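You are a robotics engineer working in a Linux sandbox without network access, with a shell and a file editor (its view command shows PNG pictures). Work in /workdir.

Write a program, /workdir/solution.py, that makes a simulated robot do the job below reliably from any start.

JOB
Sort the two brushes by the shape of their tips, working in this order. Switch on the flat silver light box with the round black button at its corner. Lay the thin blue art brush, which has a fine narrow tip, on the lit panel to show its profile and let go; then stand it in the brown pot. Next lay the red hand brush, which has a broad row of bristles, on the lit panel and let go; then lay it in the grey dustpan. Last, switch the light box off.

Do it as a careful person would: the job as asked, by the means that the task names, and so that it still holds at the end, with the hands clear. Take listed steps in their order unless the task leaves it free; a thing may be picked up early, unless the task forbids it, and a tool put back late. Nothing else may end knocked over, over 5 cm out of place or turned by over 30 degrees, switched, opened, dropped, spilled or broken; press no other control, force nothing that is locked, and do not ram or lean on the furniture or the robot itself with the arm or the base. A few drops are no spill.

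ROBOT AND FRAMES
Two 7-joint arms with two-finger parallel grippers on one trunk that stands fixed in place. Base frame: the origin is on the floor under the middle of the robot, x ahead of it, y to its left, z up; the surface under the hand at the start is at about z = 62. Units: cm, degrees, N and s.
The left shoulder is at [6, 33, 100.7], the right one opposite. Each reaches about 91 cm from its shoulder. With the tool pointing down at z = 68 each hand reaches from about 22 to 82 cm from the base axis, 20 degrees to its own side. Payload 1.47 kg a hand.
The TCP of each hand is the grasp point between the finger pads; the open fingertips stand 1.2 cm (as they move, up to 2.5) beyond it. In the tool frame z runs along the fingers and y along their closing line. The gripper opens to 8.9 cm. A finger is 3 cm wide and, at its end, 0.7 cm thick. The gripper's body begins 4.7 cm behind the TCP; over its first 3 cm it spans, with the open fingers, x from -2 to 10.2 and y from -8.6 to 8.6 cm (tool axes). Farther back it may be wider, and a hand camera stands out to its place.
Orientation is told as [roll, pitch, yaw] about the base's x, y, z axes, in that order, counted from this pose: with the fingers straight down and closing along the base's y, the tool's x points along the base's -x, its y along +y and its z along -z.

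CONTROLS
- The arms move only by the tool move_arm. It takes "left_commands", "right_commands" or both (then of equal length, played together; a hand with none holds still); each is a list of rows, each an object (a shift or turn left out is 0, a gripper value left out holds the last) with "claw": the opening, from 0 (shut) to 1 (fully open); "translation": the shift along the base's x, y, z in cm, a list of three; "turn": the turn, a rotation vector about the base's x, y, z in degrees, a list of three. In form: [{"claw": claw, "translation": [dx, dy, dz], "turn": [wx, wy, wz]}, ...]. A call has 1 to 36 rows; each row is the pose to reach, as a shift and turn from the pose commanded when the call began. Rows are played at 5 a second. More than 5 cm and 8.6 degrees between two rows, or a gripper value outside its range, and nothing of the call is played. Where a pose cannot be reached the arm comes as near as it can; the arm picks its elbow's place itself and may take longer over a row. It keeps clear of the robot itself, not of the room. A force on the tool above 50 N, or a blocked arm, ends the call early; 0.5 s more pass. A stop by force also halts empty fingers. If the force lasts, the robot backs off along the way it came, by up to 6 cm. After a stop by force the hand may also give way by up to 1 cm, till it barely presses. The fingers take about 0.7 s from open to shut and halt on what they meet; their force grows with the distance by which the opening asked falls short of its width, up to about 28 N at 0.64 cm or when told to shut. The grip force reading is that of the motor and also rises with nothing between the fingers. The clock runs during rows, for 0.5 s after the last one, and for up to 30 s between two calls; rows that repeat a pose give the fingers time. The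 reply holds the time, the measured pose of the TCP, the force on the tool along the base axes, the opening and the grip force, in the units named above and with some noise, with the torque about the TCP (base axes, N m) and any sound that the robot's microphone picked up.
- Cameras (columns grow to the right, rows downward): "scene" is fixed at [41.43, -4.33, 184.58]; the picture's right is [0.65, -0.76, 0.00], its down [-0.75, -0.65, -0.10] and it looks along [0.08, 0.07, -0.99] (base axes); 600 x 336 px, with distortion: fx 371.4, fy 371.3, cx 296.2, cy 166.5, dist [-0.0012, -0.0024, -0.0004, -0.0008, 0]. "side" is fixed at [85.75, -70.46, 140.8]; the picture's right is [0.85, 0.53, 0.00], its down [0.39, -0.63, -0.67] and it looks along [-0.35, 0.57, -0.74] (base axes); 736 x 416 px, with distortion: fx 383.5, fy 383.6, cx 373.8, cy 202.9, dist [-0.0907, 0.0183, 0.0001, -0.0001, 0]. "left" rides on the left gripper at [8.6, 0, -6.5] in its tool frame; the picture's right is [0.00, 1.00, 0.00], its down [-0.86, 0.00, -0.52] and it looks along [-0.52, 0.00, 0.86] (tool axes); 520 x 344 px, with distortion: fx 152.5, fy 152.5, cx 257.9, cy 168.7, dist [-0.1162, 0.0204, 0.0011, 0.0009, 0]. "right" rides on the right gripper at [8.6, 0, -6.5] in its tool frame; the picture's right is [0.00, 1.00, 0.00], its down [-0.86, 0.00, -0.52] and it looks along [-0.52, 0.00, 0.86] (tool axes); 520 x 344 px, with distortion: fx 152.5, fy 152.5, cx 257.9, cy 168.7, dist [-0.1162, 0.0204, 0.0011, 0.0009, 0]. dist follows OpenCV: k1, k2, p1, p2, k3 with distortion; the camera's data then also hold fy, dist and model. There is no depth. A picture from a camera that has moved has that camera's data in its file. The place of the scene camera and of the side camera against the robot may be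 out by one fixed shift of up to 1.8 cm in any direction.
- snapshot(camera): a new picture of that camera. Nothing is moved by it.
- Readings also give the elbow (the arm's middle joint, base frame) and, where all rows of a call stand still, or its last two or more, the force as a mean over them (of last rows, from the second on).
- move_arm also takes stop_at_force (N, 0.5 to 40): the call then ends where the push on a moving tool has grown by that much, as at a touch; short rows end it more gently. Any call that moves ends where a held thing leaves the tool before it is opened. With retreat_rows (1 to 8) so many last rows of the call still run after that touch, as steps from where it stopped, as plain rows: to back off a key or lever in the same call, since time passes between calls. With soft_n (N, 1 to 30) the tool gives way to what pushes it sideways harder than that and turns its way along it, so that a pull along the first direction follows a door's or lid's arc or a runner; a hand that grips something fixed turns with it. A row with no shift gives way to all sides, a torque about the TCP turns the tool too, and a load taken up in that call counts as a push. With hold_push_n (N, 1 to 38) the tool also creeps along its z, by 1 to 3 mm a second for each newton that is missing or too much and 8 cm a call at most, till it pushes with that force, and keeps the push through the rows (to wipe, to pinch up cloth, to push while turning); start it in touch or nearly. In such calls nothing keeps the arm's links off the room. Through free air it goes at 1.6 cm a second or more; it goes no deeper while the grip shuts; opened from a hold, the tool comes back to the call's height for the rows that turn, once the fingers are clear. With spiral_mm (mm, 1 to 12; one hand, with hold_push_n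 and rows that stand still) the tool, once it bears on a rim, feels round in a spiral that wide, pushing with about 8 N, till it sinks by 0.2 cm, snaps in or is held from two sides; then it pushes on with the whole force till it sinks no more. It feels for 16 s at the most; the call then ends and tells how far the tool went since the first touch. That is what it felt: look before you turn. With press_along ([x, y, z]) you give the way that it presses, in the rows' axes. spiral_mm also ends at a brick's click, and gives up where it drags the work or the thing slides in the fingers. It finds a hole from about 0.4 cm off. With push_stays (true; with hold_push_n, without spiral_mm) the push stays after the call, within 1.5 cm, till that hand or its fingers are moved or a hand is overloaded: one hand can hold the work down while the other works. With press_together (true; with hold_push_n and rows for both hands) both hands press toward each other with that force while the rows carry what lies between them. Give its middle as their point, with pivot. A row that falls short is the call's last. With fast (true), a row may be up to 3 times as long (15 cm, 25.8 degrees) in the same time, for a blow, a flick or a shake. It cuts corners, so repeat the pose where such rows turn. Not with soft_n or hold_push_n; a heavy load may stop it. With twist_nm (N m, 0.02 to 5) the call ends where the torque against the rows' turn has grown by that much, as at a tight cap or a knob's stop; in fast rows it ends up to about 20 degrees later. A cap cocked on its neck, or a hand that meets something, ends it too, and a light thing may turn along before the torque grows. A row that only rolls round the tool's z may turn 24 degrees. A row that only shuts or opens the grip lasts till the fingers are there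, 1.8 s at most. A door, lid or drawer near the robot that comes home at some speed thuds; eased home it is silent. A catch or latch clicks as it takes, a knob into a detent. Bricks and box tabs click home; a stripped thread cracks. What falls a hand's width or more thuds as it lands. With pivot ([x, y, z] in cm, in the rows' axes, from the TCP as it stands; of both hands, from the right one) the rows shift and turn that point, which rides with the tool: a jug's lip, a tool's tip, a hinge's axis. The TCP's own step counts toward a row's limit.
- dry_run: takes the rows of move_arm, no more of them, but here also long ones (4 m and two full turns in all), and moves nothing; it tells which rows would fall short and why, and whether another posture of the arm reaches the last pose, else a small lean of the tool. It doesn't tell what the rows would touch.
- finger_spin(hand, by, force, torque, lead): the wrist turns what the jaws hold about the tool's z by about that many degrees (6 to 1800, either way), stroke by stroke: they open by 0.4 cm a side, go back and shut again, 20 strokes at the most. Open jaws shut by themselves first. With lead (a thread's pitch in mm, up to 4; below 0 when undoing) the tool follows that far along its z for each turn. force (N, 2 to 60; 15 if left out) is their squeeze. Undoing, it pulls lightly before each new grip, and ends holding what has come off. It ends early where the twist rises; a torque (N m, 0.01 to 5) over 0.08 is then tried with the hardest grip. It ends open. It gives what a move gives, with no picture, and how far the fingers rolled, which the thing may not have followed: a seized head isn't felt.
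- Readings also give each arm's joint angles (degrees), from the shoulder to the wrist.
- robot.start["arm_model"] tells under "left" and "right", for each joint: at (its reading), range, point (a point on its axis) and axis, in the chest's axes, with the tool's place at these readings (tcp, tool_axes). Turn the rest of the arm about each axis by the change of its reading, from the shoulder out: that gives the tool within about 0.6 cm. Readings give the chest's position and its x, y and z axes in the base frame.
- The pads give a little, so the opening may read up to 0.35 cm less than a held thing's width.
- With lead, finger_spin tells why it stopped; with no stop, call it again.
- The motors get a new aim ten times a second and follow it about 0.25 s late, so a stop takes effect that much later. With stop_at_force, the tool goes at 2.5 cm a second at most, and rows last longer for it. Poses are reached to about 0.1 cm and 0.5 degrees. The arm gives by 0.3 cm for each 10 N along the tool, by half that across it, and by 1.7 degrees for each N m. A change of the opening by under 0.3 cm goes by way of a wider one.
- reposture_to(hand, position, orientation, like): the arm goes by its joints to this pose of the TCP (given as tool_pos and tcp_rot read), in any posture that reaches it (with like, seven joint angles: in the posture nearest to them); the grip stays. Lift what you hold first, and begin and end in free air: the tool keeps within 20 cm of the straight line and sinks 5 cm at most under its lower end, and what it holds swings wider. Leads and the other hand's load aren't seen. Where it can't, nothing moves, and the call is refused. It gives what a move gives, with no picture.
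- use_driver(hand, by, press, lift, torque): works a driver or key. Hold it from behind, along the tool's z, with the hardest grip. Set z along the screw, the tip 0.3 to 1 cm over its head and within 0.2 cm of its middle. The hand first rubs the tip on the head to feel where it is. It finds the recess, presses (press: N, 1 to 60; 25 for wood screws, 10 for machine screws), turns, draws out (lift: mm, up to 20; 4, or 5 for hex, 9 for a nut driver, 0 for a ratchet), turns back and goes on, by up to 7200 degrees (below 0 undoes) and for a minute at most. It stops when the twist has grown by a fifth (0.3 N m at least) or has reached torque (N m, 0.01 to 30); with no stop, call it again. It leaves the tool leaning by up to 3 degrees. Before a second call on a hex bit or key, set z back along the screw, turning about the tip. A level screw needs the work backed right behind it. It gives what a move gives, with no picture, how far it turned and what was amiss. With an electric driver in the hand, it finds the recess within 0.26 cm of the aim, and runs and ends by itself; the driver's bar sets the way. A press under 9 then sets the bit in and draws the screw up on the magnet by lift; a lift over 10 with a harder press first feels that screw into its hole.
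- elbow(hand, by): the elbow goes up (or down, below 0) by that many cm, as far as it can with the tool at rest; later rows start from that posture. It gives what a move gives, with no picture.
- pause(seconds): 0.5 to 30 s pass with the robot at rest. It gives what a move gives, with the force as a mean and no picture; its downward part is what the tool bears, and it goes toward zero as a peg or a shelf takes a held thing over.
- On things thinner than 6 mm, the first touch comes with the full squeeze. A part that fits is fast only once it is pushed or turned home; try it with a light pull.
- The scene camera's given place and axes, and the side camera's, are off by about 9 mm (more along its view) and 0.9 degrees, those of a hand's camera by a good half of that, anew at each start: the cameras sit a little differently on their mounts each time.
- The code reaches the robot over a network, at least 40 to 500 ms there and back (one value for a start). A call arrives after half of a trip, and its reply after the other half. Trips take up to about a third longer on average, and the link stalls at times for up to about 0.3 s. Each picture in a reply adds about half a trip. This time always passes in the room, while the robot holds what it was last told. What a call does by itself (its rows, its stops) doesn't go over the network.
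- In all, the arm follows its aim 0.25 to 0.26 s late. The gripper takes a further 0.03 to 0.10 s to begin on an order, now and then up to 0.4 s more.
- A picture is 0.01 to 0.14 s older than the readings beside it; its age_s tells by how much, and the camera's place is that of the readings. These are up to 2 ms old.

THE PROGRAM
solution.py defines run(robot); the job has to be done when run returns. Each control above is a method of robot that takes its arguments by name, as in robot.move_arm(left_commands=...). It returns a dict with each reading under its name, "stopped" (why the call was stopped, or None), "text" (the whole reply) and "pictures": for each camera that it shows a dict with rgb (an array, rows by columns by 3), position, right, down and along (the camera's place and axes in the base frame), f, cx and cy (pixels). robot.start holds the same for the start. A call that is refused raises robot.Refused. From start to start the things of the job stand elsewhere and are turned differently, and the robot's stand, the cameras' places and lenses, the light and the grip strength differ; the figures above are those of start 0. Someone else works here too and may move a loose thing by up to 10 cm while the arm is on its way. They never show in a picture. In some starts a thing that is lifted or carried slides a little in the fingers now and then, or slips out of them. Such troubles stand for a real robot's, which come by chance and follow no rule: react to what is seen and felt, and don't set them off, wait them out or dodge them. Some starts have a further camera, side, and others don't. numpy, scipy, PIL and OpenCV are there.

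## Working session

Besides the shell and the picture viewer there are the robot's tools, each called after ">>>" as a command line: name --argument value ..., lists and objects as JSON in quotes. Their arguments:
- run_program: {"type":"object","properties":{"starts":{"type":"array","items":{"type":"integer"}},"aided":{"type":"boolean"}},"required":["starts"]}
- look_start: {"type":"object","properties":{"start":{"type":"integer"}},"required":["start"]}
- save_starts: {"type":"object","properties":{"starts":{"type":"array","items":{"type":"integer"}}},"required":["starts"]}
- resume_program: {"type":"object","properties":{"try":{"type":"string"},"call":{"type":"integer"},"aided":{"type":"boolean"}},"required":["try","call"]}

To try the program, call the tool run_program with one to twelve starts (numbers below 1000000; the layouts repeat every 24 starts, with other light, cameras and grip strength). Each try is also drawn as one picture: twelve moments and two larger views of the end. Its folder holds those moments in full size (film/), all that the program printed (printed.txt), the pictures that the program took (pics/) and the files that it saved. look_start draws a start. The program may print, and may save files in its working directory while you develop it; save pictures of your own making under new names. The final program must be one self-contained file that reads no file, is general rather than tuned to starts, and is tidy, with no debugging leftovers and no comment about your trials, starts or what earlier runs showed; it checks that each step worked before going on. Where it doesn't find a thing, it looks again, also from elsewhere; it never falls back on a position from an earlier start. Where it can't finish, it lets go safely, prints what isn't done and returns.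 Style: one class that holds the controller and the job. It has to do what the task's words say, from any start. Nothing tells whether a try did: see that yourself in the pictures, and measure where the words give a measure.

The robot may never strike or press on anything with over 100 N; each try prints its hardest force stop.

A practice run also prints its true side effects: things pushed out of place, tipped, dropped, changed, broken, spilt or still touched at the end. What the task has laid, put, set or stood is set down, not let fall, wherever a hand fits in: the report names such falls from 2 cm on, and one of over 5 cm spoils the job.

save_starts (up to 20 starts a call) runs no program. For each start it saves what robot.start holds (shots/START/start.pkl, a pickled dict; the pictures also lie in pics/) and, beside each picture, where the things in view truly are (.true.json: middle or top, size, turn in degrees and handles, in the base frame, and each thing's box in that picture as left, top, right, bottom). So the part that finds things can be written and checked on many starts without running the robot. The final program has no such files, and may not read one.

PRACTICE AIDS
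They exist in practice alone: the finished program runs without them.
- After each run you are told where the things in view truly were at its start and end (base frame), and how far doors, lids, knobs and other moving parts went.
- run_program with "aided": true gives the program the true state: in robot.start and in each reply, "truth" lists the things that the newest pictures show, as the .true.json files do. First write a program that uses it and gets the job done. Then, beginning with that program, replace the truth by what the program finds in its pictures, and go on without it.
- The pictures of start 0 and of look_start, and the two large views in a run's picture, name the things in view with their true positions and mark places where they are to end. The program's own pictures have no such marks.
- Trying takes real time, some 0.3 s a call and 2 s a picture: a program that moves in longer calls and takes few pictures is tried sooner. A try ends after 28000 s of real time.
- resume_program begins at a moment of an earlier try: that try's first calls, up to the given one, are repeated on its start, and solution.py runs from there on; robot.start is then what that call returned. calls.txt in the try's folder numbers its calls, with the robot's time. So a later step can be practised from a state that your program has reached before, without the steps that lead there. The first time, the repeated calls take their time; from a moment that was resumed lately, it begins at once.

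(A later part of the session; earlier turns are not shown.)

```bash
cd /workdir; ls; wc -l src/*; cat src/10_head.py
```

```text
build.sh
debug_tail.py
ed.py
kin.py
lg.py
m.py
mont.py
pics
probe_base.py
res0.pkl
res16.pkl
runs
shots
solution.py
src
start0
t1.py
t2.py
t3.py
tab.py
tp.py
tv.py
tvs.py
v
vis.py
  137 src/10_head.py
  137 src/20_arm.py
  326 src/30_vision.py
  186 src/40_plan.py
   90 src/50_move.py
  177 src/60_job.py
 1053 total
"""Sort two brushes by the shape of their tips, showing each on a light box first.

Units are cm and degrees in the base frame. A tool pose is [x, y, z, yaw, tilt]: yaw is the
heading that the hand camera faces, and a positive tilt swings the fingers toward it.
A thing's pose is [x, y, z of what it rests on, yaw].
"""
import cv2
import numpy as np
from scipy.spatial.transform import Rotation

HANDS = ("left", "right")
SIDE = {"left": 1, "right": -1}
DESK_Z = 62.0
DESK_HALF = np.array([34.75, 48.5])
FULL_OPENING = 8.9
TOOL_DOWN = np.diag([-1.0, 1.0, -1.0])
FINGERTIPS = np.array([[1.5, -4.8, 0.93], [1.5, 4.8, 0.93]])  # as the hand camera sees them, open

BOX_HEIGHT = 2.2
BOX_HALF = np.array([16.0, 21.0])
BUTTON = np.array([-14.0, -16.5, 2.4])  # in the light box's frame
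PANEL_MIDDLE = np.array([0.9, 0.0, BOX_HEIGHT])
PANEL_HALF = np.array([12.6, 18.5])
POT_RADIUS, POT_HEIGHT, POT_FLOOR = 3.8, 8.5, 0.7
PAN_FLOOR = 0.3
ART_HALF, ART_RADIUS = 11.25, 0.45  # the art brush's x points to its tip
SHAFT_MIDDLE = -3.2  # of its blue part
PAN_MIDDLE = np.array([3.7, 0.0, PAN_FLOOR])  # the dustpan's x points to its lip
LEAN = 12.0  # of the art brush as it is let go in the pot

# What to keep clear of: the margin wanted, and blocks (middle, half sizes, rounding) in the thing's frame.
SOLIDS = {
    "robot": (4.0, [(0, 0, 37, 15, 46, 37, 0)]),
    "desk": (6.0, [(0, 97, 50, 200, 40, 150, 0), (76, 0, 50, 40, 200, 150, 0),  # the walls of its corner
                   (0, -101, 0, 200, 40, 18, 0), (-90, -101, 0, 50, 40, 45, 0)]),  # the bench beside it
    "light box": (1.5, [(0, 0, 1.1, 16, 21, 1.1, 0)]),
    "pot": (2.0, [(0, 0, 4.25, 0, 0, 4.25, POT_RADIUS)]),
    "dustpan": (2.0, [(-3.9, 0, 2.9, 0.8, 12.2, 2.9, 0), (-10.6, 0, 5.5, 6.6, 1.3, 1, 0)]
                + [(x, y, top / 2, 2.2, 0.4, top / 2, 0) for y in (-11.8, 11.8)
                   for x, top in ((-2, 5.5), (2.4, 5.2), (6.8, 3.4), (11.2, 1.6))]),
    "art brush": (1.0, [(0, 0, ART_RADIUS, ART_HALF, ART_RADIUS, ART_RADIUS, 0)]),
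    "standing brush": (3.0, [(0, 0, 12, 0, 0, 12, 11)]),
    "hand brush": (2.0, [(6.3, 0, 3.9, 7.9, 1.8, 3.9, 0), (-7.8, 0, 6.5, 6.4, 1.2, 1.2, 0)]),  # x to its head
}
FORMS = {"light box": ("light box", "lit panel"), "art brush": ("art brush",), "hand brush": ("hand brush",)}
LEAST_SCORE = {"light box": 0.5, "art brush": 0.22, "hand brush": 0.55, "pot": 0.45, "dustpan": 0.45}
TOO_COSTLY = 14.0
MOVABLE = ("pot", "dustpan", "hand brush", "art brush")
HOME = {"art brush": "pot", "hand brush": "dustpan"}
WIDTH = {"art brush": 0.9, "hand brush": 3.6}
LEAST_WIDTH = {"art brush": 0.2, "hand brush": 1.2}
JAWS = {"art brush": 3.0, "hand brush": 6.4}
STANDING_TILTS = (-32, -42)
FINGER_CORNER = 1.3
HOVER = 12.0


class BrushSorter:
    """Finds the things with the cameras, plans on a model of the arms, and does the job."""

    def __init__(self, robot):
        self.robot = robot
        self.readings = dict(robot.start)
        self.arms = {hand: self.arm_model(hand) for hand in HANDS}
        self.aim = {hand: self.measured(hand) for hand in HANDS}  # the pose last commanded
        self.shapes = self.make_shapes()
        self.solids = dict(SOLIDS)
        self.camera_shift = {hand: np.zeros(3) for hand in HANDS}
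        self.wood = {}
        self.rays = {}
        self.things = {"robot": np.zeros(4)}  # poses
        self.doubt = {}  # how far each pose may be out
        self.form = {}  # how a brush lies, as a key of the shapes and solids
        self.holder = None
        self.held = None
        self.grasp = None  # the tool's pose in the held thing's frame

    # ------------------------------------------------------------------ geometry

    @staticmethod
    def ramp(value, low, high):
        return np.clip((value - low) / (high - low), 0.0, 1.0)

    @staticmethod
    def wrap(angle):
        return (angle + 180.0) % 360.0 - 180.0

    @staticmethod
    def grid(*axes):
        return np.stack(np.meshgrid(*axes, indexing="ij"), -1).reshape(-1, len(axes)).astype(float)

    @staticmethod
    def heading(yaw):
        angle = np.radians(yaw)
        return np.stack([np.cos(angle), np.sin(angle), np.zeros_like(angle)], -1)

    @staticmethod
    def to_base(pose, point):
        """Points of a thing's frame in the base frame."""
        pose, point = np.asarray(pose), np.asarray(point)
        cos, sin = np.cos(np.radians(pose[..., 3])), np.sin(np.radians(pose[..., 3]))
        return np.stack([pose[..., 0] + cos * point[..., 0] - sin * point[..., 1],
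                         pose[..., 1] + sin * point[..., 0] + cos * point[..., 1],
                         pose[..., 2] + point[..., 2]], -1)

    @staticmethod
    def to_local(pose, point):
        """Points of the base frame in a thing's frame."""
        cos, sin = np.cos(np.radians(pose[3])), np.sin(np.radians(pose[3]))
        return (np.asarray(point) - pose[:3]) @ np.array([[cos, -sin, 0], [sin, cos, 0], [0, 0, 1]])

    @classmethod
    def compose(cls, pose, inner):
        """A thing's or tool's pose, given in another thing's frame, in the base frame."""
        pose, inner = np.asarray(pose, float), np.asarray(inner, float)
        place = cls.to_base(pose, inner)
        rest = np.broadcast_to(inner[..., 3:], place.shape[:-1] + inner[..., 3:].shape[-1:]).copy()
        rest[..., 0] += pose[..., 3]
        return np.concatenate([place, rest], -1)

    @classmethod
    def backed_off(cls, pose, distance):
        """Tool poses drawn back along the fingers."""
        pose = np.array(pose, float)
        pose[..., :3] -= distance * cls.tool_axes(pose)[..., 2]
        return pose

    @classmethod
    def tool_axes(cls, pose):
        """The tool's x, y and z as columns."""
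        pose = np.asarray(pose, float)
        ahead, tilt = cls.heading(pose[..., 3]), np.radians(pose[..., 4:5])
        up = np.array([0.0, 0.0, 1.0])
        x = -np.cos(tilt) * ahead - np.sin(tilt) * up
        z = np.sin(tilt) * ahead - np.cos(tilt) * up
        return np.stack([x, np.cross(z, x), z], -1)
```

```bash
cd /workdir; cat src/20_arm.py src/30_vision.py
```

```text
    # ------------------------------------------------------------------ model of the arms

    def arm_model(self, hand):
        model = self.robot.start["arm_model"][hand]
        chest = np.array(self.readings["chest position"])
        turn = np.array(self.readings["chest axes"])
        axes = np.array(model["axis"]) @ turn
        return {"at": np.array(model["at"]), "range": np.array(model["range"]),
                "points": np.array(model["point"]) @ turn + chest,
                "axes": axes / np.linalg.norm(axes, axis=1, keepdims=True),
                "tcp": np.array(model["tcp"]) @ turn + chest,
                "tool": (np.array(model["tool_axes"]) @ turn).T}

    def joints(self, hand):
        return np.array(self.readings[hand + "_joint angles"])

    def opening(self, hand):
        return self.readings[hand + "_width"]

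    def measured(self, hand):
        """The TCP's place and axes."""
        turn = Rotation.from_euler("xyz", self.readings[hand + "_tcp_rot"], degrees=True)
        return np.array(self.readings[hand + "_tool_pos"]), turn.as_matrix() @ TOOL_DOWN

    def pose(self, hand):
        _, pitch, yaw = self.readings[hand + "_tcp_rot"]
        pose = np.array([*self.readings[hand + "_tool_pos"], yaw, -pitch])
        return self.wound(hand, pose, self.joints(hand)[6])

    def azimuth(self, hand, pose):
        offset = pose[..., :2] - self.arms[hand]["points"][1, :2]
        return np.degrees(np.arctan2(offset[..., 1], offset[..., 0]))

    def wound(self, hand, pose, wrist=0.0):
        """Poses with yaw counted as the last joint winds, so that a steady turn keeps off its stops."""
        pose = np.array(pose, float)
        middle = self.azimuth(hand, pose) + SIDE[hand] * (wrist + 180)
        pose[..., 3] = middle + self.wrap(pose[..., 3] - middle)
        return pose

    def chain(self, hand, joints):
        """TCP, tool axes, and each joint's point and axis, for rows of joint angles."""
        arm = self.arms[hand]
        turn = np.tile(np.eye(3), (len(joints), 1, 1))
        shift = np.zeros((len(joints), 3))
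        points, axes = [], []
        for point, axis, angle in zip(arm["points"], arm["axes"], np.radians(joints - arm["at"]).T):
            points.append(turn @ point + shift)
            axes.append(turn @ axis)
            cross = np.cross(np.eye(3), axis)
            angle = angle[:, None, None]
            turn = turn @ (np.eye(3) + np.sin(angle) * cross + (1 - np.cos(angle)) * (cross @ cross))
            shift = points[-1] - turn @ point
        return turn @ arm["tcp"] + shift, turn @ arm["tool"], np.stack(points, 1), np.stack(axes, 1)

    def follow(self, hand, joints, paths, swivel=1.0):
        """Joint angles and misses along tool paths [path, step, 5], by least joint motion.

        That is how the arm itself moves; with swivel 0 the third joint is held still.
        """
        joints = np.tile(joints, (len(paths), 1)) if joints.ndim == 1 else joints
        ease = np.array([1, 1, swivel, 1, 1, 1, 1])
        trail, misses = [], []
        for goal in paths.transpose(1, 0, 2):
            goal_axes = self.tool_axes(goal)
            for _ in range(2):
                tcp, tool, points, axes = self.chain(hand, joints)
                twist = np.cross(tool, goal_axes, axis=1).sum(2) / 2
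                error = np.hstack([goal[:, :3] - tcp, 30 * twist])
                rates = np.concatenate([np.cross(axes, tcp[:, None] - points), 30 * axes], 2) * ease[:, None]
                normal = rates.transpose(0, 2, 1) @ rates + np.eye(6)
                step = np.degrees(rates @ np.linalg.solve(normal, error[..., None]))[..., 0] * ease
                joints = joints + step / np.maximum(1, np.abs(step).max(1, keepdims=True) / 25)
            trail.append(joints)
            misses.append(np.linalg.norm(error, axis=1))
        return np.stack(trail, 1), np.stack(misses, 1)

    def posture(self, hand, poses):
        """Joint angles and misses for rows of tool poses, with the elbow straight above the arm."""
        azimuth = self.azimuth(hand, poses)
        joints = np.tile([0.0, 25, 0, 105, 0, 50, 0], (len(poses), 1))
        joints[:, 0] = -SIDE[hand] * azimuth
        joints[:, 6] = self.wrap(SIDE[hand] * (poses[:, 3] - azimuth) - 180)
        trail, misses = self.follow(hand, joints, np.repeat(poses[:, None], 4, 1), swivel=0.0)
        return trail[:, -1], misses[:, -1]

    @staticmethod
    def finger_reach(opening):
        """How far the fingertips stand beyond the TCP."""
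        return np.sqrt(5.5 ** 2 - (opening / 2 - 0.9) ** 2) - 3.0

    def hand_balls(self, opening):
        """Balls [x, y, z, radius] that fill the gripper and its camera, in the tool frame."""
        tip, inner = self.finger_reach(opening), opening / 2
        finger = [(x, inner + 0.4, tip - 0.6, 0.55) for x in (-1, 0, 1)]
        finger += [(x, inner + 0.6, tip - back, 0.75) for x in (-0.8, 0.8) for back in (1.6, 2.7)]
        finger += [(x, inner + 1.1, tip - 4.1, 1.1) for x in (-0.6, 0.6)]
        finger += [(0, inner + 2.6, tip - 6.1, 1.5), (0, inner / 2 + 3.0, tip / 2 - 7.6, 1.7),
                   (0, inner / 2 + 1.2, tip / 2 - 6.4, 1.4), (0, 2.4, -10.6, 3.7)]
        body = [(0, 0, -15, 4.6), (-5, 0, -12, 3.6), (0, 0, -20, 5.0),
                (5, 0, -13, 2.0), (7, 0, -10.5, 1.8), (8.6, 0, -7.3, 2.6)]
        return np.array(finger + [(x, -y, z, r) for x, y, z, r in finger] + body)

    def arm_balls(self, hand, joints, carried):
        """Balls [row, ball, 4] that fill the arm's links, followed by those riding on the tool."""
        tcp, tool, points, _ = self.chain(hand, joints)
        shoulder, elbow, wrist = points[:, 1], points[:, 3], points[:, 4]
        links = [shoulder + (elbow - shoulder) * part for part in (0, 0.35, 0.7)]
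        links += [elbow + (wrist - elbow) * part for part in (0, 0.25, 0.5, 0.75, 1)]
        links += [tcp - 25 * tool[:, :, 2]]
        riding = tcp[:, None] + carried[:, :3] @ tool.transpose(0, 2, 1)
        middles = np.concatenate([np.stack(links, 1), riding], 1)
        radii = np.concatenate([[7.5] * 7 + [6.5, 6.0], carried[:, 3]])
        return np.dstack([middles, np.broadcast_to(radii, middles.shape[:2])])

    def thing_balls(self, name):
        """Balls that fill a brush, in its own frame."""
        balls = []
        for block in self.solids[self.form.get(name, name)][1]:
            middle, half = np.array(block[:3]), np.array(block[3:6])
            radius = half.min()
            spans = [np.linspace(-h, h, 1 + int(np.ceil(h))) for h in half - radius]
            balls.append(self.grid(*spans, radius) + [*middle, 0])
        return np.vstack(balls)

    def carried_balls(self, hand):
        """What the hand holds and the gripper itself, in the tool frame."""
        balls = self.hand_balls(self.opening(hand))
        if hand != self.holder:
            return balls
        load = self.thing_balls(self.held)
        load[:, :3] = (load[:, :3] - self.grasp[:3]) @ self.tool_axes(self.grasp)
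        return np.vstack([load, balls])

    def present_balls(self, hand):
        return self.arm_balls(hand, self.joints(hand)[None], self.carried_balls(hand))[0]

    # ------------------------------------------------------------------ cameras

    @staticmethod
    def distort(view, x, y):
        k1, k2, p1, p2, k3 = view["dist"]
        square = x * x + y * y
        gain = 1 + square * (k1 + square * (k2 + square * k3))
        return (x * gain + 2 * p1 * x * y + p2 * (square + 2 * x * x),
                y * gain + 2 * p2 * x * y + p1 * (square + 2 * y * y))

    def project(self, view, points):
        """Columns and rows of base-frame points; those behind the lens fall outside the picture."""
        seen = (points - view["origin"]).astype(np.float32) @ view["axes"].T.astype(np.float32)
        depth = np.maximum(seen[..., 2], 1e-3)
        x, y = np.clip(seen[..., 0] / depth, -3, 3), np.clip(seen[..., 1] / depth, -3, 3)
        x, y = self.distort(view, x, y)
        return x * view["f"][0] + view["centre"][0], y * view["f"][1] + view["centre"][1]

    def unproject(self, view, pixels):
        """Unit rays of pixels, in the camera's axes."""
        goal = (pixels - view["centre"]) / view["f"]
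        plain = goal.copy()
        for _ in range(40):
            plain += 0.5 * (goal - np.stack(self.distort(view, plain[..., 0], plain[..., 1]), -1))
        rays = np.concatenate([plain, np.ones_like(plain[..., :1])], -1)
        return rays / np.linalg.norm(rays, axis=-1, keepdims=True)

    def lens(self, camera, picture):
        axes = np.array([picture["right"], picture["down"], picture["along"]], float)
        axes /= np.linalg.norm(axes, axis=1, keepdims=True)
        return {"camera": camera, "axes": axes,
                "origin": np.array(picture["position"]) + self.camera_shift.get(camera, np.zeros(3)) @ axes,
                "f": (float(picture["f"]), float(picture.get("fy", picture["f"]))),
                "centre": (float(picture["cx"]), float(picture["cy"])),
                "dist": [float(k) for k in picture.get("dist", np.zeros(5))]}

    def snapshot(self, camera):
        return self.robot.snapshot(camera=camera)["pictures"][camera]

    def look(self, camera):
        return self.make_view(camera, self.snapshot(camera))

    def calibrate(self, hand, pictures):
        """Correct a hand camera's place by where it sees the open fingertips."""
        levels = [picture["rgb"].max(2).astype(np.float32) for picture in pictures]
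        levels = [level / max(np.percentile(level[200:280, 140:380], 10), 1) for level in levels]
        for level in [np.max(levels, 0)] + levels:
            dark = cv2.morphologyEx((level[175:] < 1.55).astype(np.uint8), cv2.MORPH_OPEN, np.ones((3, 3)))
            labels = cv2.connectedComponents(dark)[1]
            tips = []
            for first, last in ((150, 230), (285, 365)):
                counts = np.bincount(labels[60:90, first:last].ravel(), minlength=2)
                rows, columns = np.nonzero(labels[:, first:last] == counts[1:].argmax() + 1)
                if len(rows):
                    tips.append([first + columns[rows < rows.min() + 5].mean(), 175 + rows.min()])
            if len(tips) < 2 or abs(tips[0][1] - tips[1][1]) > 3 or tips[0][1] < 180:
                continue
            view = self.lens(hand, pictures[-1])
            tcp, tool = self.measured(hand)
            rays = self.unproject(view, np.array(tips)) @ view["axes"]
            across = np.eye(3) - rays[:, :, None] * rays[:, None]
            ends = tcp + FINGERTIPS @ tool.T
            shift = np.linalg.solve(across.sum(0), np.einsum("nij,nj->i", across, ends)) - view["origin"]
            if np.linalg.norm(shift) < 2.5:
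                self.camera_shift[hand] += view["axes"] @ shift
                return

    def unhidden(self, view, rays):
        """Which rays pass the arms and what they hold."""
        clear = np.ones(rays.shape[:2], bool)
        for hand in HANDS:
            balls = self.present_balls(hand)
            own = hand == view["camera"]
            for *middle, radius in balls[9:-3] if own else balls:
                offset = middle - view["origin"]
                room = offset @ offset - (radius + (0.2 if own else 1.0)) ** 2
                if room > 0:
                    clear &= rays @ offset < np.sqrt(room)
        return clear

    def wood_tone(self, camera, tones):
        """The desk's log colour, against which all colours are judged whatever the light."""
        wood = self.wood.get(camera, np.log([141.0, 124.0, 107.0]))
        for slack in (0.14, 0.09, 0.06):
            change = tones - wood
            alike = (np.abs(np.diff(change, axis=1)) < slack * 0.6).all(1) & (np.abs(change[:, 1]) < 0.7)
            alike &= tones[:, 0] - tones[:, 2] > 0.12
            if alike.sum() > 60:
                wood = np.median(tones[alike], 0)
        self.wood[camera] = wood
        return wood

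    def make_view(self, camera, picture):
        """A picture with its lens and, for each colour, a map from -1 (no) over 0 (hidden) to 1."""
        view = self.lens(camera, picture)
        rgb = picture["rgb"]
        height, width = rgb.shape[:2]
        if camera not in self.rays:
            pixels = np.stack(np.meshgrid(np.arange(1.0, width, 3), np.arange(1.0, height, 3)), -1)
            self.rays[camera] = self.unproject(view, pixels)
        rays = self.rays[camera] @ view["axes"]
        clear = self.unhidden(view, rays)
        ground = view["origin"] + rays * (view["origin"][2] - DESK_Z) / np.maximum(-rays[..., 2:], 1e-3)
        on_desk = clear & (ground[..., 0] > 25) & (np.hypot(ground[..., 0], ground[..., 1]) < 105)
        tone = np.log(cv2.GaussianBlur(rgb.astype(np.float32), (0, 0), 0.6) + 3)
        tone -= self.wood_tone(camera, tone[1::3, 1::3][on_desk]).astype(np.float32)
        light = tone.mean(2)
        red_green, green_blue = tone[..., 0] - tone[..., 1], tone[..., 1] - tone[..., 2]
        warmth = red_green + green_blue
        ramp = self.ramp
        white = ramp(rgb.min(2).astype(np.float32), 212, 236)
        neutral = np.maximum(ramp(-warmth, 0.10, 0.28), white)
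        colours = {
            "wood": ramp(-np.abs(warmth), -0.28, -0.10) * ramp(-red_green, -0.25, -0.12) * ramp(light, -0.7, -0.4),
            "warm": ramp(warmth, -0.25, 0.0),
            "silver": neutral * ramp(light, -0.35, -0.1),
            "grey": neutral * ramp(-light, -0.3, -0.1) * ramp(light, -1.0, -0.6),
            "black": ramp(-light, 0.45, 0.95) * ramp(-red_green, -0.3, -0.1),
            "dark": ramp(-light, -0.05, 0.65),
            "red": ramp(red_green - np.maximum(green_blue, 0), 0.18, 0.45),
            "maroon": ramp(red_green, 0.05, 0.2) * ramp(-green_blue, 0.0, 0.1),
            "brown": ramp(green_blue, 0.05, 0.2) * ramp(red_green, -0.02, 0.08),
            "cool": ramp(-warmth, 0.0, 0.8) * (1 - white),
            "blue": ramp(-green_blue, 0.22, 0.42) * ramp(-warmth, 0.3, 0.5),
            "white": white,
        }
        seen = np.kron(clear, np.ones((3, 3), np.float32))
        seen = cv2.copyMakeBorder(seen, 0, 3, 0, 3, cv2.BORDER_REPLICATE)[:height, :width]
        view["maps"] = {name: (2 * value - 1).astype(np.float32) * seen for name, value in colours.items()}
        view["maps"].update(seen=np.ascontiguousarray(seen), tone=tone)
        return view

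    def sample(self, view, points, *names):
        """The named maps' values where base-frame points appear."""
        columns, rows = self.project(view, points)
        count = columns.size
        block = [np.resize(axis.astype(np.float32), (count // 1024 + 1, 1024)) for axis in (columns, rows)]
        values = [cv2.remap(view["maps"][name], *block, cv2.INTER_LINEAR) for name in names]
        values = [v.reshape(-1, *v.shape[2:])[:count].reshape(columns.shape + v.shape[2:]) for v in values]
        return values[0] if len(names) == 1 else values

    # ------------------------------------------------------------------ finding things

    def make_shapes(self):
        """For each thing: search steps (cm, degrees), its turn of symmetry, and its coloured parts.

        A part is (colour, weight, points); a weight below 0 says that the colour is absent there.
        """
        grid, span = self.grid, np.linspace

        def ring(radius, z, count=16):
            return radius * self.heading(np.arange(count) * 360 / count) + [0, 0, z]

        def frame(x, y, z):
            return np.vstack([grid([-x, x], span(-y, y, 14), z), grid(span(-x, x, 11), [-y, y], z)])

        shaft = span(-7.5, 7.5, 14)
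        head, handle = span(-0.5, 13.4, 10), span(-13.4, -2.5, 8)
        shapes = {
            "light box": (2.0, 6, 180, [
                ("silver", 3, np.vstack([frame(15.3, 20.3, 2.2), frame(8, 12, 2.2)[::3]])),
                ("wood", 1, frame(17.8, 22.8, 1.0)), ("silver", -2, frame(17.0, 22.0, 1.5))]),
            "lit panel": (1.5, 6, 180, [
                ("white", 1, np.vstack([frame(*PANEL_HALF - inset, BOX_HEIGHT) for inset in (0.8, 3)])),
                ("white", -1, frame(*PANEL_HALF + 0.8, BOX_HEIGHT))]),
            "button": (0.3, 360, 360, [
                ("dark", 1, np.vstack([ring(0.55, 0, 8), ring(0.25, 0, 4)])), ("dark", -1, ring(1.3, 0))]),
            "art brush": (0.4, 3, 180, [
                ("cool", 3, grid(shaft, 0, ART_RADIUS)), ("blue", 2, grid(shaft, 0, ART_RADIUS)),
                ("cool", -3, grid(shaft, [-1.0, 1.0], ART_RADIUS)),
                ("blue", -0.5, grid([-9.2, -8.6, 8.6, 9.2], 0, ART_RADIUS))]),
            "hand brush": (0.8, 5, 360, [
                ("red", 3, grid(head, [-1.1, 0, 1.1], 6.4)), ("red", 2, grid(handle, [-0.4, 0.4], 6.4)),
                ("red", -2, grid(head, [-2.6, 2.6], 6.4)), ("red", -2, grid(handle, [-1.7, 1.7], 6.4)),
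                ("red", -1, grid([-14.9, 14.9], [-0.5, 0.5], 6.4)),
                ("wood", -1, grid(span(1, 11, 6), 0, [2, 3.5]))]),
            "fallen brush": (0.8, 5, 360, [
                ("red", 3, grid(head, 0, 2.0)), ("red", 3, grid(handle, [-0.4, 0.4], 1.8)),
                ("red", -2, grid(head, [-2.8, 2.8], 2.0)), ("red", -2, grid(handle, [-1.8, 1.8], 1.8)),
                ("red", -1, grid([-14.9, 14.9], [-0.5, 0.5], 1.8))]),
            "pot": (0.8, 360, 360, [
                ("brown", 2, np.vstack([ring(2.7, z, 8) for z in (1, 3, 5)])), ("brown", 2, ring(3.2, 8.2)),
                ("brown", -2, ring(4.5, 8.5)), ("brown", -1, ring(4.3, 0.3))]),
            "dustpan": (1.2, 5, 360, [
                ("grey", 2, grid([1, 5, 9], span(-9, 9, 5), 0.3)), ("grey", 1, grid(12.2, span(-10, 10, 9), 0.3)),
                ("black", 3, grid([13.7, 16.5], span(-11.3, 11.3, 9), 0.3)),
                ("black", -1, grid(17.9, span(-11, 11, 9), 0)),
                ("black", -1, grid([15.5, 16.7], [-13.0, 13.0], 0)),
                ("grey", 1, grid(span(-15, -6, 6), 0, 5.3)),
                ("wood", 1, grid(span(-15, -9, 4), [-2.5, 2.5], 5.3))]),
        }
        return shapes

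    def agreement(self, view, parts, poses):
        """How well a thing at these poses explains the picture (-1 to 1), and the share in sight."""
        total = sum(abs(weight) for _, weight, _ in parts)
        score, share = 0.0, 0.0
        for colour, weight, points in parts:
            value, seen = self.sample(view, self.to_base(poses[:, None], points), colour, "seen")
            score = score + weight * value.mean(1) / total
            share = share + abs(weight) * seen.mean(1) / total
        return score, share

    def match(self, view, name, middle, radius):
        """The pose within a radius that best explains the picture: (pose, score, share in sight)."""
        step, turn, symmetry, parts = self.shapes[name]
        offsets = self.grid(*[np.arange(-radius, radius + step / 2, step)] * 2, 0)
        places = middle[:3] + offsets[np.linalg.norm(offsets, axis=1) <= radius + step]
        places = places[self.on_desk(places, 3.0)]
        if name != "button":
            places[:, 2] = DESK_Z if name in FORMS["light box"] else self.ground(places)
        if not len(places):
            return np.append(middle[:3], 0), -1.0, 0.0
        colour, _, points = parts[0]
        promise = self.sample(view, places + [0, 0, points[:, 2].mean()], colour)
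        places = places[np.argsort(-promise)[:1000]]
        yaws = np.arange(0, symmetry, turn)
        poses = np.column_stack([np.repeat(places, len(yaws), 0), np.tile(yaws, len(places))])
        sparse = [(colour, weight, points[::1 + len(points) // 20]) for colour, weight, points in parts]
        scores = self.agreement(view, sparse, poses)[0]
        around = np.arange(-2, 3) / 2
        nudges = self.grid(around * step, around * step, 0, around * turn if turn < 360 else 0)
        found = []
        for _ in range(4):
            pose = poses[scores.argmax()]
            alike = np.abs(self.wrap(poses[:, 3] - pose[3])) < 20
            scores[alike & (np.linalg.norm(poses[:, :2] - pose[:2], axis=1) < 4 * step)] = -1
            for scale in (1.5, 1.0, 0.5, 0.3):
                trials = pose + nudges * scale
                value = self.agreement(view, parts, trials)[0]
                weight = np.exp((value - value.max()) / 0.004)
                pose = weight @ trials / weight.sum()
            score, share = self.agreement(view, parts, pose[None])
            found.append((pose, float(score[0]), float(share[0])))
        return max(found, key=lambda hit: hit[1])

    def fit_desk(self, views):
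        """The desk's pose, square to the light box, from its back and side edges."""
        def edges(x, y):
            return np.vstack([self.grid(np.linspace(-30, 30, 16), [-y, y], 0),
                              self.grid(x, np.linspace(-44, 44, 23), 0)])

        parts = [("warm", -np.sign(offset), edges(*DESK_HALF + offset)) for offset in (-3, -1, 1, 3)]
        box = self.things["light box"]
        box = box + [0, 0, 0, 180 * (self.heading(box[3]) @ box[:3] < 0)]
        poses = self.compose(box, self.grid(np.arange(-18, 19), np.arange(-27, 28), 0, 0))
        return poses[sum(self.agreement(view, parts, poses)[0] for view in views).argmax()]

    def on_desk(self, places, beyond):
        if "desk" not in self.things:
            return (places[..., 0] > 12) & (np.hypot(places[..., 0], places[..., 1]) < 110)
        return (np.abs(self.to_local(self.things["desk"], places)[..., :2]) < DESK_HALF + beyond).all(-1)

    def ground(self, places):
        """The height of the desk or the light box under these places."""
        on_box = (np.abs(self.to_local(self.things["light box"], places)[..., :2]) < BOX_HALF).all(-1)
        return DESK_Z + BOX_HEIGHT * on_box

    def face_box(self, view, pose):
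        """Turn a light box's outline so that its button is at the right corner."""
        if "light box" in self.things:
            return pose + [0, 0, 0, 180 * (abs(self.wrap(pose[3] - self.things["light box"][3])) > 90)]
        hits = []
        for turn in (0, 180):
            turned = pose + [0, 0, 0, turn]
            hits.append((self.match(view, "button", self.to_base(turned, BUTTON), 2.0)[1], turned))
        score, turned = max(hits, key=lambda hit: hit[0])
        return turned if score > 0.35 else None

    def face_art_brush(self, view, shaft):
        """The art brush's pose from that of its blue shaft: ferrule and hairs stand out at one end."""
        contrast = []
        for side in (1, -1):
            points = self.grid(side * np.linspace(8.8, 13.5, 10), [-1.1, -0.2, 0, 0.2, 1.1], ART_RADIUS)
            tone, seen = self.sample(view, self.to_base(shaft, points).reshape(10, 5, 3), "tone", "seen")
            steps = np.linalg.norm(tone[:, 1:4, None] - tone[:, None, [0, 4]], axis=3).min(2).max(1)
            contrast.append(np.mean(np.where(seen.min(1) > 0.9, np.minimum(steps, 0.4), 0.15)))
        shaft = shaft + [0, 0, 0, 0 if contrast[0] >= contrast[1] else 180]
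        return np.append(self.to_base(shaft, [-SHAFT_MIDDLE, 0, 0]), shaft[3])

    def find_lamp(self, views):
        """Keep clear of the dark red shade over the desk: the space that looks so from every side."""
        points = self.to_base(self.things["desk"], self.grid(
            np.arange(-30, 36, 1.5), np.arange(-48, 55, 1.5), np.arange(20, 52, 1.5)))
        votes = np.array([self.sample(view, points, "maroon") for view in views])
        hull = points[((votes > 0.3).sum(0) >= 2) & (votes > -0.3).all(0)]
        if len(hull) < 40:
            return False
        middle = np.median(hull, 0)
        hull = hull[np.linalg.norm(hull - middle, axis=1) < 13]
        self.things["lamp"] = np.append(hull.mean(0), 0)
        self.solids["lamp"] = (5.0, [(0, 0, 1, 0, 0, 9, 8)])
        return True

    def spot(self, view, name, reach, least_share):
        """Look for a thing in a picture, within reach of where it was or anywhere: (form, pose, score)."""
        middle, radius = (self.things[name], reach) if reach else (np.array([45, 0, DESK_Z]), 95)
        hits = [(form, *self.match(view, form, middle, radius)) for form in FORMS.get(name, [name])]
        form, pose, score, share = max(hits, key=lambda hit: hit[2])
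        if score < LEAST_SCORE[name] * share or share < least_share:
            return None
        if name == "light box":
            pose = self.face_box(view, pose)
            if form == "lit panel" and pose is not None:
                form, pose = name, self.compose(pose, [-PANEL_MIDDLE[0], 0, 0, 0])
        elif form == "art brush":
            pose = self.face_art_brush(view, pose)
        return None if pose is None else (form, pose, score, share)

    def notice(self, views, name, reach=None, least_share=0.65):
        """Update a thing's pose from the best of these pictures; tells whether any showed it."""
        found = []
        for view in views:
            hit = self.spot(view, name, reach, least_share)
            if hit:
                distance = np.linalg.norm(hit[1][:3] - view["origin"])
                doubt = (0.3 + 0.0006 * distance ** 2 if view["camera"] in HANDS else 3.0) / hit[3] ** 3
                found.append((hit[2] - 0.05 * doubt, doubt, *hit[:2]))
        if not found:
            return False
        _, doubt, form, pose = max(found, key=lambda hit: hit[0])
        known = self.doubt.get(name, np.inf)
        if doubt <= known + 0.3 or np.linalg.norm((pose - self.things[name])[:2]) > doubt + known:
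            self.things[name], self.form[name], self.doubt[name] = pose, form, doubt
        return True
```

```bash
cd /workdir; cat src/40_plan.py src/50_move.py
```

```text
    # ------------------------------------------------------------------ planning

    @staticmethod
    def strain(gap, margin):
        """A cost that is slight where a gap exceeds its margin, and 10 where none is left."""
        return 10 * np.exp(np.minimum(-3 * gap / margin, 4))

    def crowding(self, balls, without=()):
        """The cost of each row of balls for coming near the room and the things."""
        cost = np.zeros(len(balls))
        balls = balls.astype(np.float32)
        for name, pose in self.things.items():
            if name in without or name == self.held:
                continue
            margin, blocks = self.solids[self.form.get(name, name)]
            local = self.to_local(pose, balls[..., :3]).astype(np.float32)
            gap = np.inf
            for block in np.array(blocks, np.float32):
                beyond = np.maximum(np.abs(local - block[:3]) - block[3:6], 0)
                flat = np.maximum(np.hypot(beyond[..., 0], beyond[..., 1]) - block[6], 0)
                gap = np.minimum(gap, np.hypot(flat, beyond[..., 2]))
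            cost += self.strain((gap - balls[..., 3]).min(1), margin)
        return cost

    def awkwardness(self, hand, joints, misses, carried, without=()):
        """The cost of rows of joint angles: reach, joint stops, the other arm, the room and the things."""
        low, high = self.arms[hand]["range"].T
        room = np.minimum(joints - low, high - joints)
        room[:, 3] = np.minimum(joints[:, 3] - 40, room[:, 3])
        balls = self.arm_balls(hand, joints, carried)
        other = self.resting_balls(HANDS[hand == "left"])
        apart = np.linalg.norm(balls[:, ::2, None, :3] - other[:, :3], axis=3) - balls[:, ::2, None, 3] - other[:, 3]
        return (self.strain(room, 18).sum(1) + 10 * misses + self.strain(apart.min((1, 2)), 8)
                + self.crowding(balls, without))

    def rest_pose(self, hand, inward=0.0, tilt=0.0):
        """A high pose near the shoulder; swung inward, the hand camera overlooks the desk."""
        yaw = self.wrap(self.things["desk"][3]) - SIDE[hand] * inward
        wrist = self.arms[hand]["points"][1] + 28 * self.heading(yaw) + [0, 0, 26]
        return self.backed_off([*wrist, yaw + SIDE[hand] * 28, tilt], -25)

    def resting_balls(self, hand):
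        joints = self.posture(hand, self.rest_pose(hand)[None])[0]
        return self.arm_balls(hand, joints, np.array([[0, 0, -5, 8.0], [0, 0, -15, 7.0]]))[0]

    def pose_cost(self, hand, poses, opening, without):
        """The cost of working at tool poses (any array of them), coming in along the fingers."""
        cost = 0.0
        for distance in (0, 5, HOVER):
            near = self.backed_off(poses.reshape(-1, 5), distance)
            cost = np.maximum(cost, self.awkwardness(
                hand, *self.posture(hand, near), self.hand_balls(opening), without))
        return cost.reshape(poses.shape[:-1])

    def grasps(self, name):
        """Ways to hold a brush, as tool poses in its frame, and how much each is disliked."""
        if name == "art brush":
            ways = np.vstack([self.grid(np.arange(-7, 7, 1.5), [0, 180], [-22, 0, 20]),
                              self.grid([0.5, 2], 0, STANDING_TILTS)])
            along, flip, tilt = ways.T
            height, dislike = 0.12, np.abs(along + 0.5) * 0.12 + np.abs(tilt) * 0.015
        else:
            along, flip, tilt = self.grid([1, 3, 5.5], [0, 180], [-30, -15, 0, 15, 25]).T
            height, dislike = 3.8, np.abs(along - 3) * 0.4 + np.abs(tilt) * 0.03
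        grasps = np.column_stack([along, 0 * along, 0 * along, flip, tilt])
        grasps[:, 2] = height + FINGER_CORNER * np.abs(np.sin(np.radians(tilt)))
        return self.backed_off(grasps, self.finger_reach(WIDTH[name])), dislike

    def places(self, name, target):
        """Poses at which a brush can be laid on the panel or in the dustpan, and their costs."""
        balls = self.thing_balls(name)
        if target == "light box":
            local = self.grid(np.arange(-9, 6, 2.0), np.arange(-12, 13, 3.0), BOX_HEIGHT, np.arange(0, 360, 15))
            cost = self.strain(self.panel_margin(name, local), 3.0)
        else:
            local = self.grid(np.arange(3, 11, 1.0), np.arange(-6, 7, 1.0), PAN_FLOOR, np.arange(0, 360, 10))
            cost = 0.06 * np.sum((local[:, :2] - PAN_MIDDLE[:2]) ** 2, 1)
        places = self.compose(self.things[target], local[cost < 4])
        middles = self.to_base(places[:, None], balls[:, :3])
        placed = np.dstack([middles, np.broadcast_to(balls[:, 3], middles.shape[:2])])
        cost = cost[cost < 4] + self.crowding(placed, (name, "light box") if target == "light box" else (name,))
        good = np.flatnonzero(cost < cost.min() + 1.5)
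        good = good[np.random.default_rng(0).permutation(len(good))[:140]]
        return places[good], cost[good]

    def panel_margin(self, name, local):
        """How far a brush at these poses in the light box's frame lies inside the panel's edge."""
        balls = self.thing_balls(name)
        middles = self.to_base(local[..., None, :], balls[:, :3]) - PANEL_MIDDLE
        return (PANEL_HALF - np.abs(middles[..., :2]) - balls[:, 3:]).min((-1, -2))

    def standing_poses(self, grasps, yaws):
        """Tool poses [grasp, yaw] that put the art brush's butt on the pot's floor, leaning ahead."""
        lean = np.radians(LEAN)
        along, above = grasps[:, :1] + ART_HALF, grasps[:, 2:3] - ART_RADIUS
        local = np.zeros((len(grasps), len(yaws), 5))
        local[..., 0] = 0.4 + along * np.sin(lean) - above * np.cos(lean)
        local[..., 2] = POT_FLOOR + along * np.cos(lean) + above * np.sin(lean)
        local[..., 4] = grasps[:, 4:] + 90 - LEAN
        return self.compose(np.column_stack([np.tile(self.things["pot"][:3], (len(yaws), 1)), yaws]), local)

    def endings(self, hand, name, target, grasps):
        """For each grasp, tool poses that bring a brush to the target, and their costs."""
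        if target == "pot":
            poses = self.standing_poses(grasps, np.arange(0, 360, 15))
            fit = np.flatnonzero((grasps[:, 3] == 0) & (grasps[:, 4] <= max(STANDING_TILTS)))
            cost = np.full(poses.shape[:2], 99.0)
            if len(fit):
                cost[fit] = np.maximum(*[self.pose_cost(hand, poses[fit] + [0, 0, rise, 0, 0], JAWS[name], [name])
                                         for rise in (0, POT_HEIGHT + 2)])
            return poses, cost
        places, cost = self.places(name, target)
        poses = self.compose(places, grasps[:, None])
        without = (name, "light box") if target == "light box" else (name,)
        return poses, cost + self.pose_cost(hand, poses, JAWS[name], without)

    def onward_cost(self, name):
        """For each place on the panel, the least cost of taking a brush from there to where it belongs."""
        grasps, dislike = self.grasps(name)
        places = self.places(name, "light box")[0]
        best = []
        for hand in HANDS:
            ending = dislike + self.endings(hand, name, HOME[name], grasps)[1].min(1)
            fit = np.argsort(ending)[:12]
            poses = self.compose(places, grasps[fit, None])
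            best.append((ending[fit, None] + self.pose_cost(hand, poses, JAWS[name], (name, "light box"))).min(0))
        return np.min(best, 0)

    def plan_grasp(self, name, target):
        """The hand and grasp that best take a brush from where it lies to the target, and the cost."""
        grasps, dislike = self.grasps(name)
        thing = self.things[name]
        without = (name, "light box") if thing[2] > DESK_Z + 1 else (name,)
        onward = self.onward_cost(name) if target == "light box" else 0
        plans = []
        for hand in HANDS:
            poses = self.wound(hand, self.compose(thing, grasps))
            taking = dislike + self.pose_cost(hand, poses, JAWS[name], without)
            fit = np.argsort(taking)[:16 if target == "light box" else None]
            ends, cost = self.endings(hand, name, target, grasps[fit])
            cost = taking[fit] + (cost + onward + self.detour(hand, poses[fit, None], ends)).min(1)
            plans.append((cost.min(), hand, grasps[fit[cost.argmin()]]))
        return min(plans, key=lambda plan: plan[0])

    def plan_ending(self, target):
        """The tool pose at which the held brush is best put down at the target, and the cost."""
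        hand, name = self.holder, self.held
        ends, cost = self.endings(hand, name, target, self.grasp[None])
        cost = cost[0] + self.detour(hand, self.pose(hand), ends[0])
        if target == "light box":
            cost += self.onward_cost(name)
        return cost.min(), ends[0, cost.argmin()]

    def detour(self, hand, start, ends):
        """A small cost for long ways and turns."""
        change = self.wound(hand, ends) - start
        return 0.02 * np.linalg.norm(change[..., :2], axis=-1) + 0.006 * np.abs(change[..., 3])

    def route(self, hand, goal):
        """The corners of a clear way for the tool from where it is to the goal."""
        start, goal = self.pose(hand), self.wound(hand, goal)
        middle = (start + goal) / 2
        routes = []
        for rise in (None, 0, 4, 9, 16):
            for aside in np.vstack([np.zeros(3), *[r * self.heading(np.arange(0, 360, 60)) for r in (9, 20)]]):
                corners = np.array([start, start, middle + [*aside, 0, 0], goal, goal])
                if rise is not None:
                    corners[1:4, 2] = max(start[2], goal[2]) + rise
                routes.append(corners)
                if aside.any() and rise in (0, 9):
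                    routes.append(np.array([start, [*corners[2, :3], *start[3:]], corners[2],
                                            [*corners[2, :3], *goal[3:]], goal]))
        routes = np.array(routes)
        part = np.linspace(0, 1, 9)[1:, None]
        paths = (routes[:, :-1, None] * (1 - part) + routes[:, 1:, None] * part).reshape(len(routes), -1, 5)
        joints, misses = self.follow(hand, self.joints(hand), paths)
        cost = self.awkwardness(hand, joints.reshape(-1, 7), 0.3 * misses.ravel(), self.carried_balls(hand))
        cost = cost.reshape(len(routes), -1)
        if hand == self.holder:
            cost += 1.5 * ~self.on_desk(paths[..., :3], -6.0)
        length = np.linalg.norm(np.diff(routes[..., :3], axis=1), axis=2).sum(1)
        best = (cost.max(1) + 2 * cost.mean(1) + 0.03 * length).argmin()
        if cost[best].max() > max(TOO_COSTLY, cost[best, 0] + 2):
            raise RuntimeError(f"no clear way for the {hand} hand")
        return routes[best, 1:]

    # ------------------------------------------------------------------ moving

    def send(self, hand, poses, opening=None, **options):
        """Play tool poses as the rows of one call; returns why it was stopped, or None."""
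        tcp, tool = self.aim[hand]
        turns = Rotation.from_matrix(self.tool_axes(poses) @ tool.T).as_rotvec(degrees=True)
        rows = [{"translation": (pose[:3] - tcp).tolist(), "turn": turn.tolist()} for pose, turn in zip(poses, turns)]
        if opening is not None:
            rows = [dict(row, claw=opening / FULL_OPENING) for row in rows]
        self.readings.update(self.robot.move_arm(**{hand + "_commands": rows}, **options))
        self.aim[hand] = poses[-1, :3], self.tool_axes(poses[-1])
        tcp, tool = self.measured(hand)
        astray = np.linalg.norm(tcp - self.aim[hand][0]) > 0.8 or np.abs(tool - self.aim[hand][1]).max() > 0.04
        if self.readings["stopped"] or astray:
            self.aim[hand] = tcp, tool
        self.check_hold()
        return self.readings["stopped"]

    def glide(self, hand, corners, opening=None):
        """Move through free air along tool poses, starting and stopping gently."""
        corners = np.vstack([self.pose(hand), corners])
        change = np.diff(corners, axis=0)
        stride = 2.5 if hand == self.holder else 4.0
        rows = np.maximum(np.linalg.norm(change[:, :3], axis=1) / stride, np.linalg.norm(change[:, 3:], axis=1) / 7.5)
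        marks = np.append(0, np.cumsum(rows + 1e-6))
        calls = int(np.ceil(marks[-1] / 21))
        share = marks[-1] / calls
        speed = np.array([0.25, 0.5, 0.75] + [1] * int(np.ceil(max(share - 3, 0))) + [0.75, 0.5, 0.25, 0])
        for call in range(calls):
            times = share * (call + np.cumsum(speed) / speed.sum())
            poses = np.column_stack([np.interp(times, marks, column) for column in corners.T])
            if self.send(hand, poses, opening):
                raise RuntimeError(f"the {hand} arm was stopped on its way")
        if np.linalg.norm(self.pose(hand)[:3] - corners[-1, :3]) > 1.0:
            raise RuntimeError(f"the {hand} arm fell short")

    def creep(self, hand, goal, force):
        """Move straight to a tool pose, slowing toward its end; tells whether a touch ended the move."""
        start, goal = self.pose(hand), self.wound(hand, goal, self.joints(hand)[6])
        length = max(np.linalg.norm((goal - start)[:3]), 0.1)
        left = np.concatenate([np.arange(length - 0.3, 1.6, -max(0.5, length / 26)), np.arange(1.4, -0.1, -0.2)])
        poses = goal + (start - goal) * np.clip(left / length, 0, 1)[:, None]
        return bool(self.send(hand, poses, stop_at_force=force))

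    def set_jaws(self, hand, opening, rows=1):
        """Open or shut the fingers with the tool at rest; more rows make it slower."""
        openings = np.linspace(self.opening(hand), opening, rows + 1)[1:]
        commands = [{"claw": float(np.clip(value / FULL_OPENING, 0, 1))} for value in openings]
        self.readings.update(self.robot.move_arm(**{hand + "_commands": commands}))

    def check_hold(self):
        if self.held and self.opening(self.holder) < LEAST_WIDTH[self.held]:
            name = self.held
            self.let_go()
            raise RuntimeError(f"the {name} is not in the fingers")

    def let_go(self):
        """Note that the held brush now lies about where the hand is."""
        self.things[self.held][:2] = self.pose(self.holder)[:2]
        self.doubt[self.held] = np.inf
        self.holder = self.held = self.grasp = None

    def unswivel(self, hand):
        """Bring the elbow back above the arm if it has swung out to a side."""
        if abs(self.joints(hand)[2]) > 40:
            like = self.posture(hand, self.pose(hand)[None])[0][0]
            like[6] = np.clip(like[6], -165, 165)
            try:
                self.readings.update(self.robot.reposture_to(
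                    hand=hand, position=self.readings[hand + "_tool_pos"],
                    orientation=self.readings[hand + "_tcp_rot"], like=like.tolist()))
                self.aim[hand] = self.measured(hand)
            except self.robot.Refused:
                pass

    def travel(self, hand, goal, opening=None):
        self.glide(hand, self.route(hand, goal), opening)

    def rest(self, hand):
        goal = self.rest_pose(hand)
        if np.abs(self.pose(hand) - self.wound(hand, goal)).max() > 2:
            self.travel(hand, goal, None if hand == self.holder else FULL_OPENING)
            if hand != self.holder:
                self.unswivel(hand)

    def reach(self, hand, goal, opening=None):
        """Send a hand to a pose, with the other one out of its way."""
        self.rest(HANDS[hand == "left"])
        self.travel(hand, goal, opening)
```

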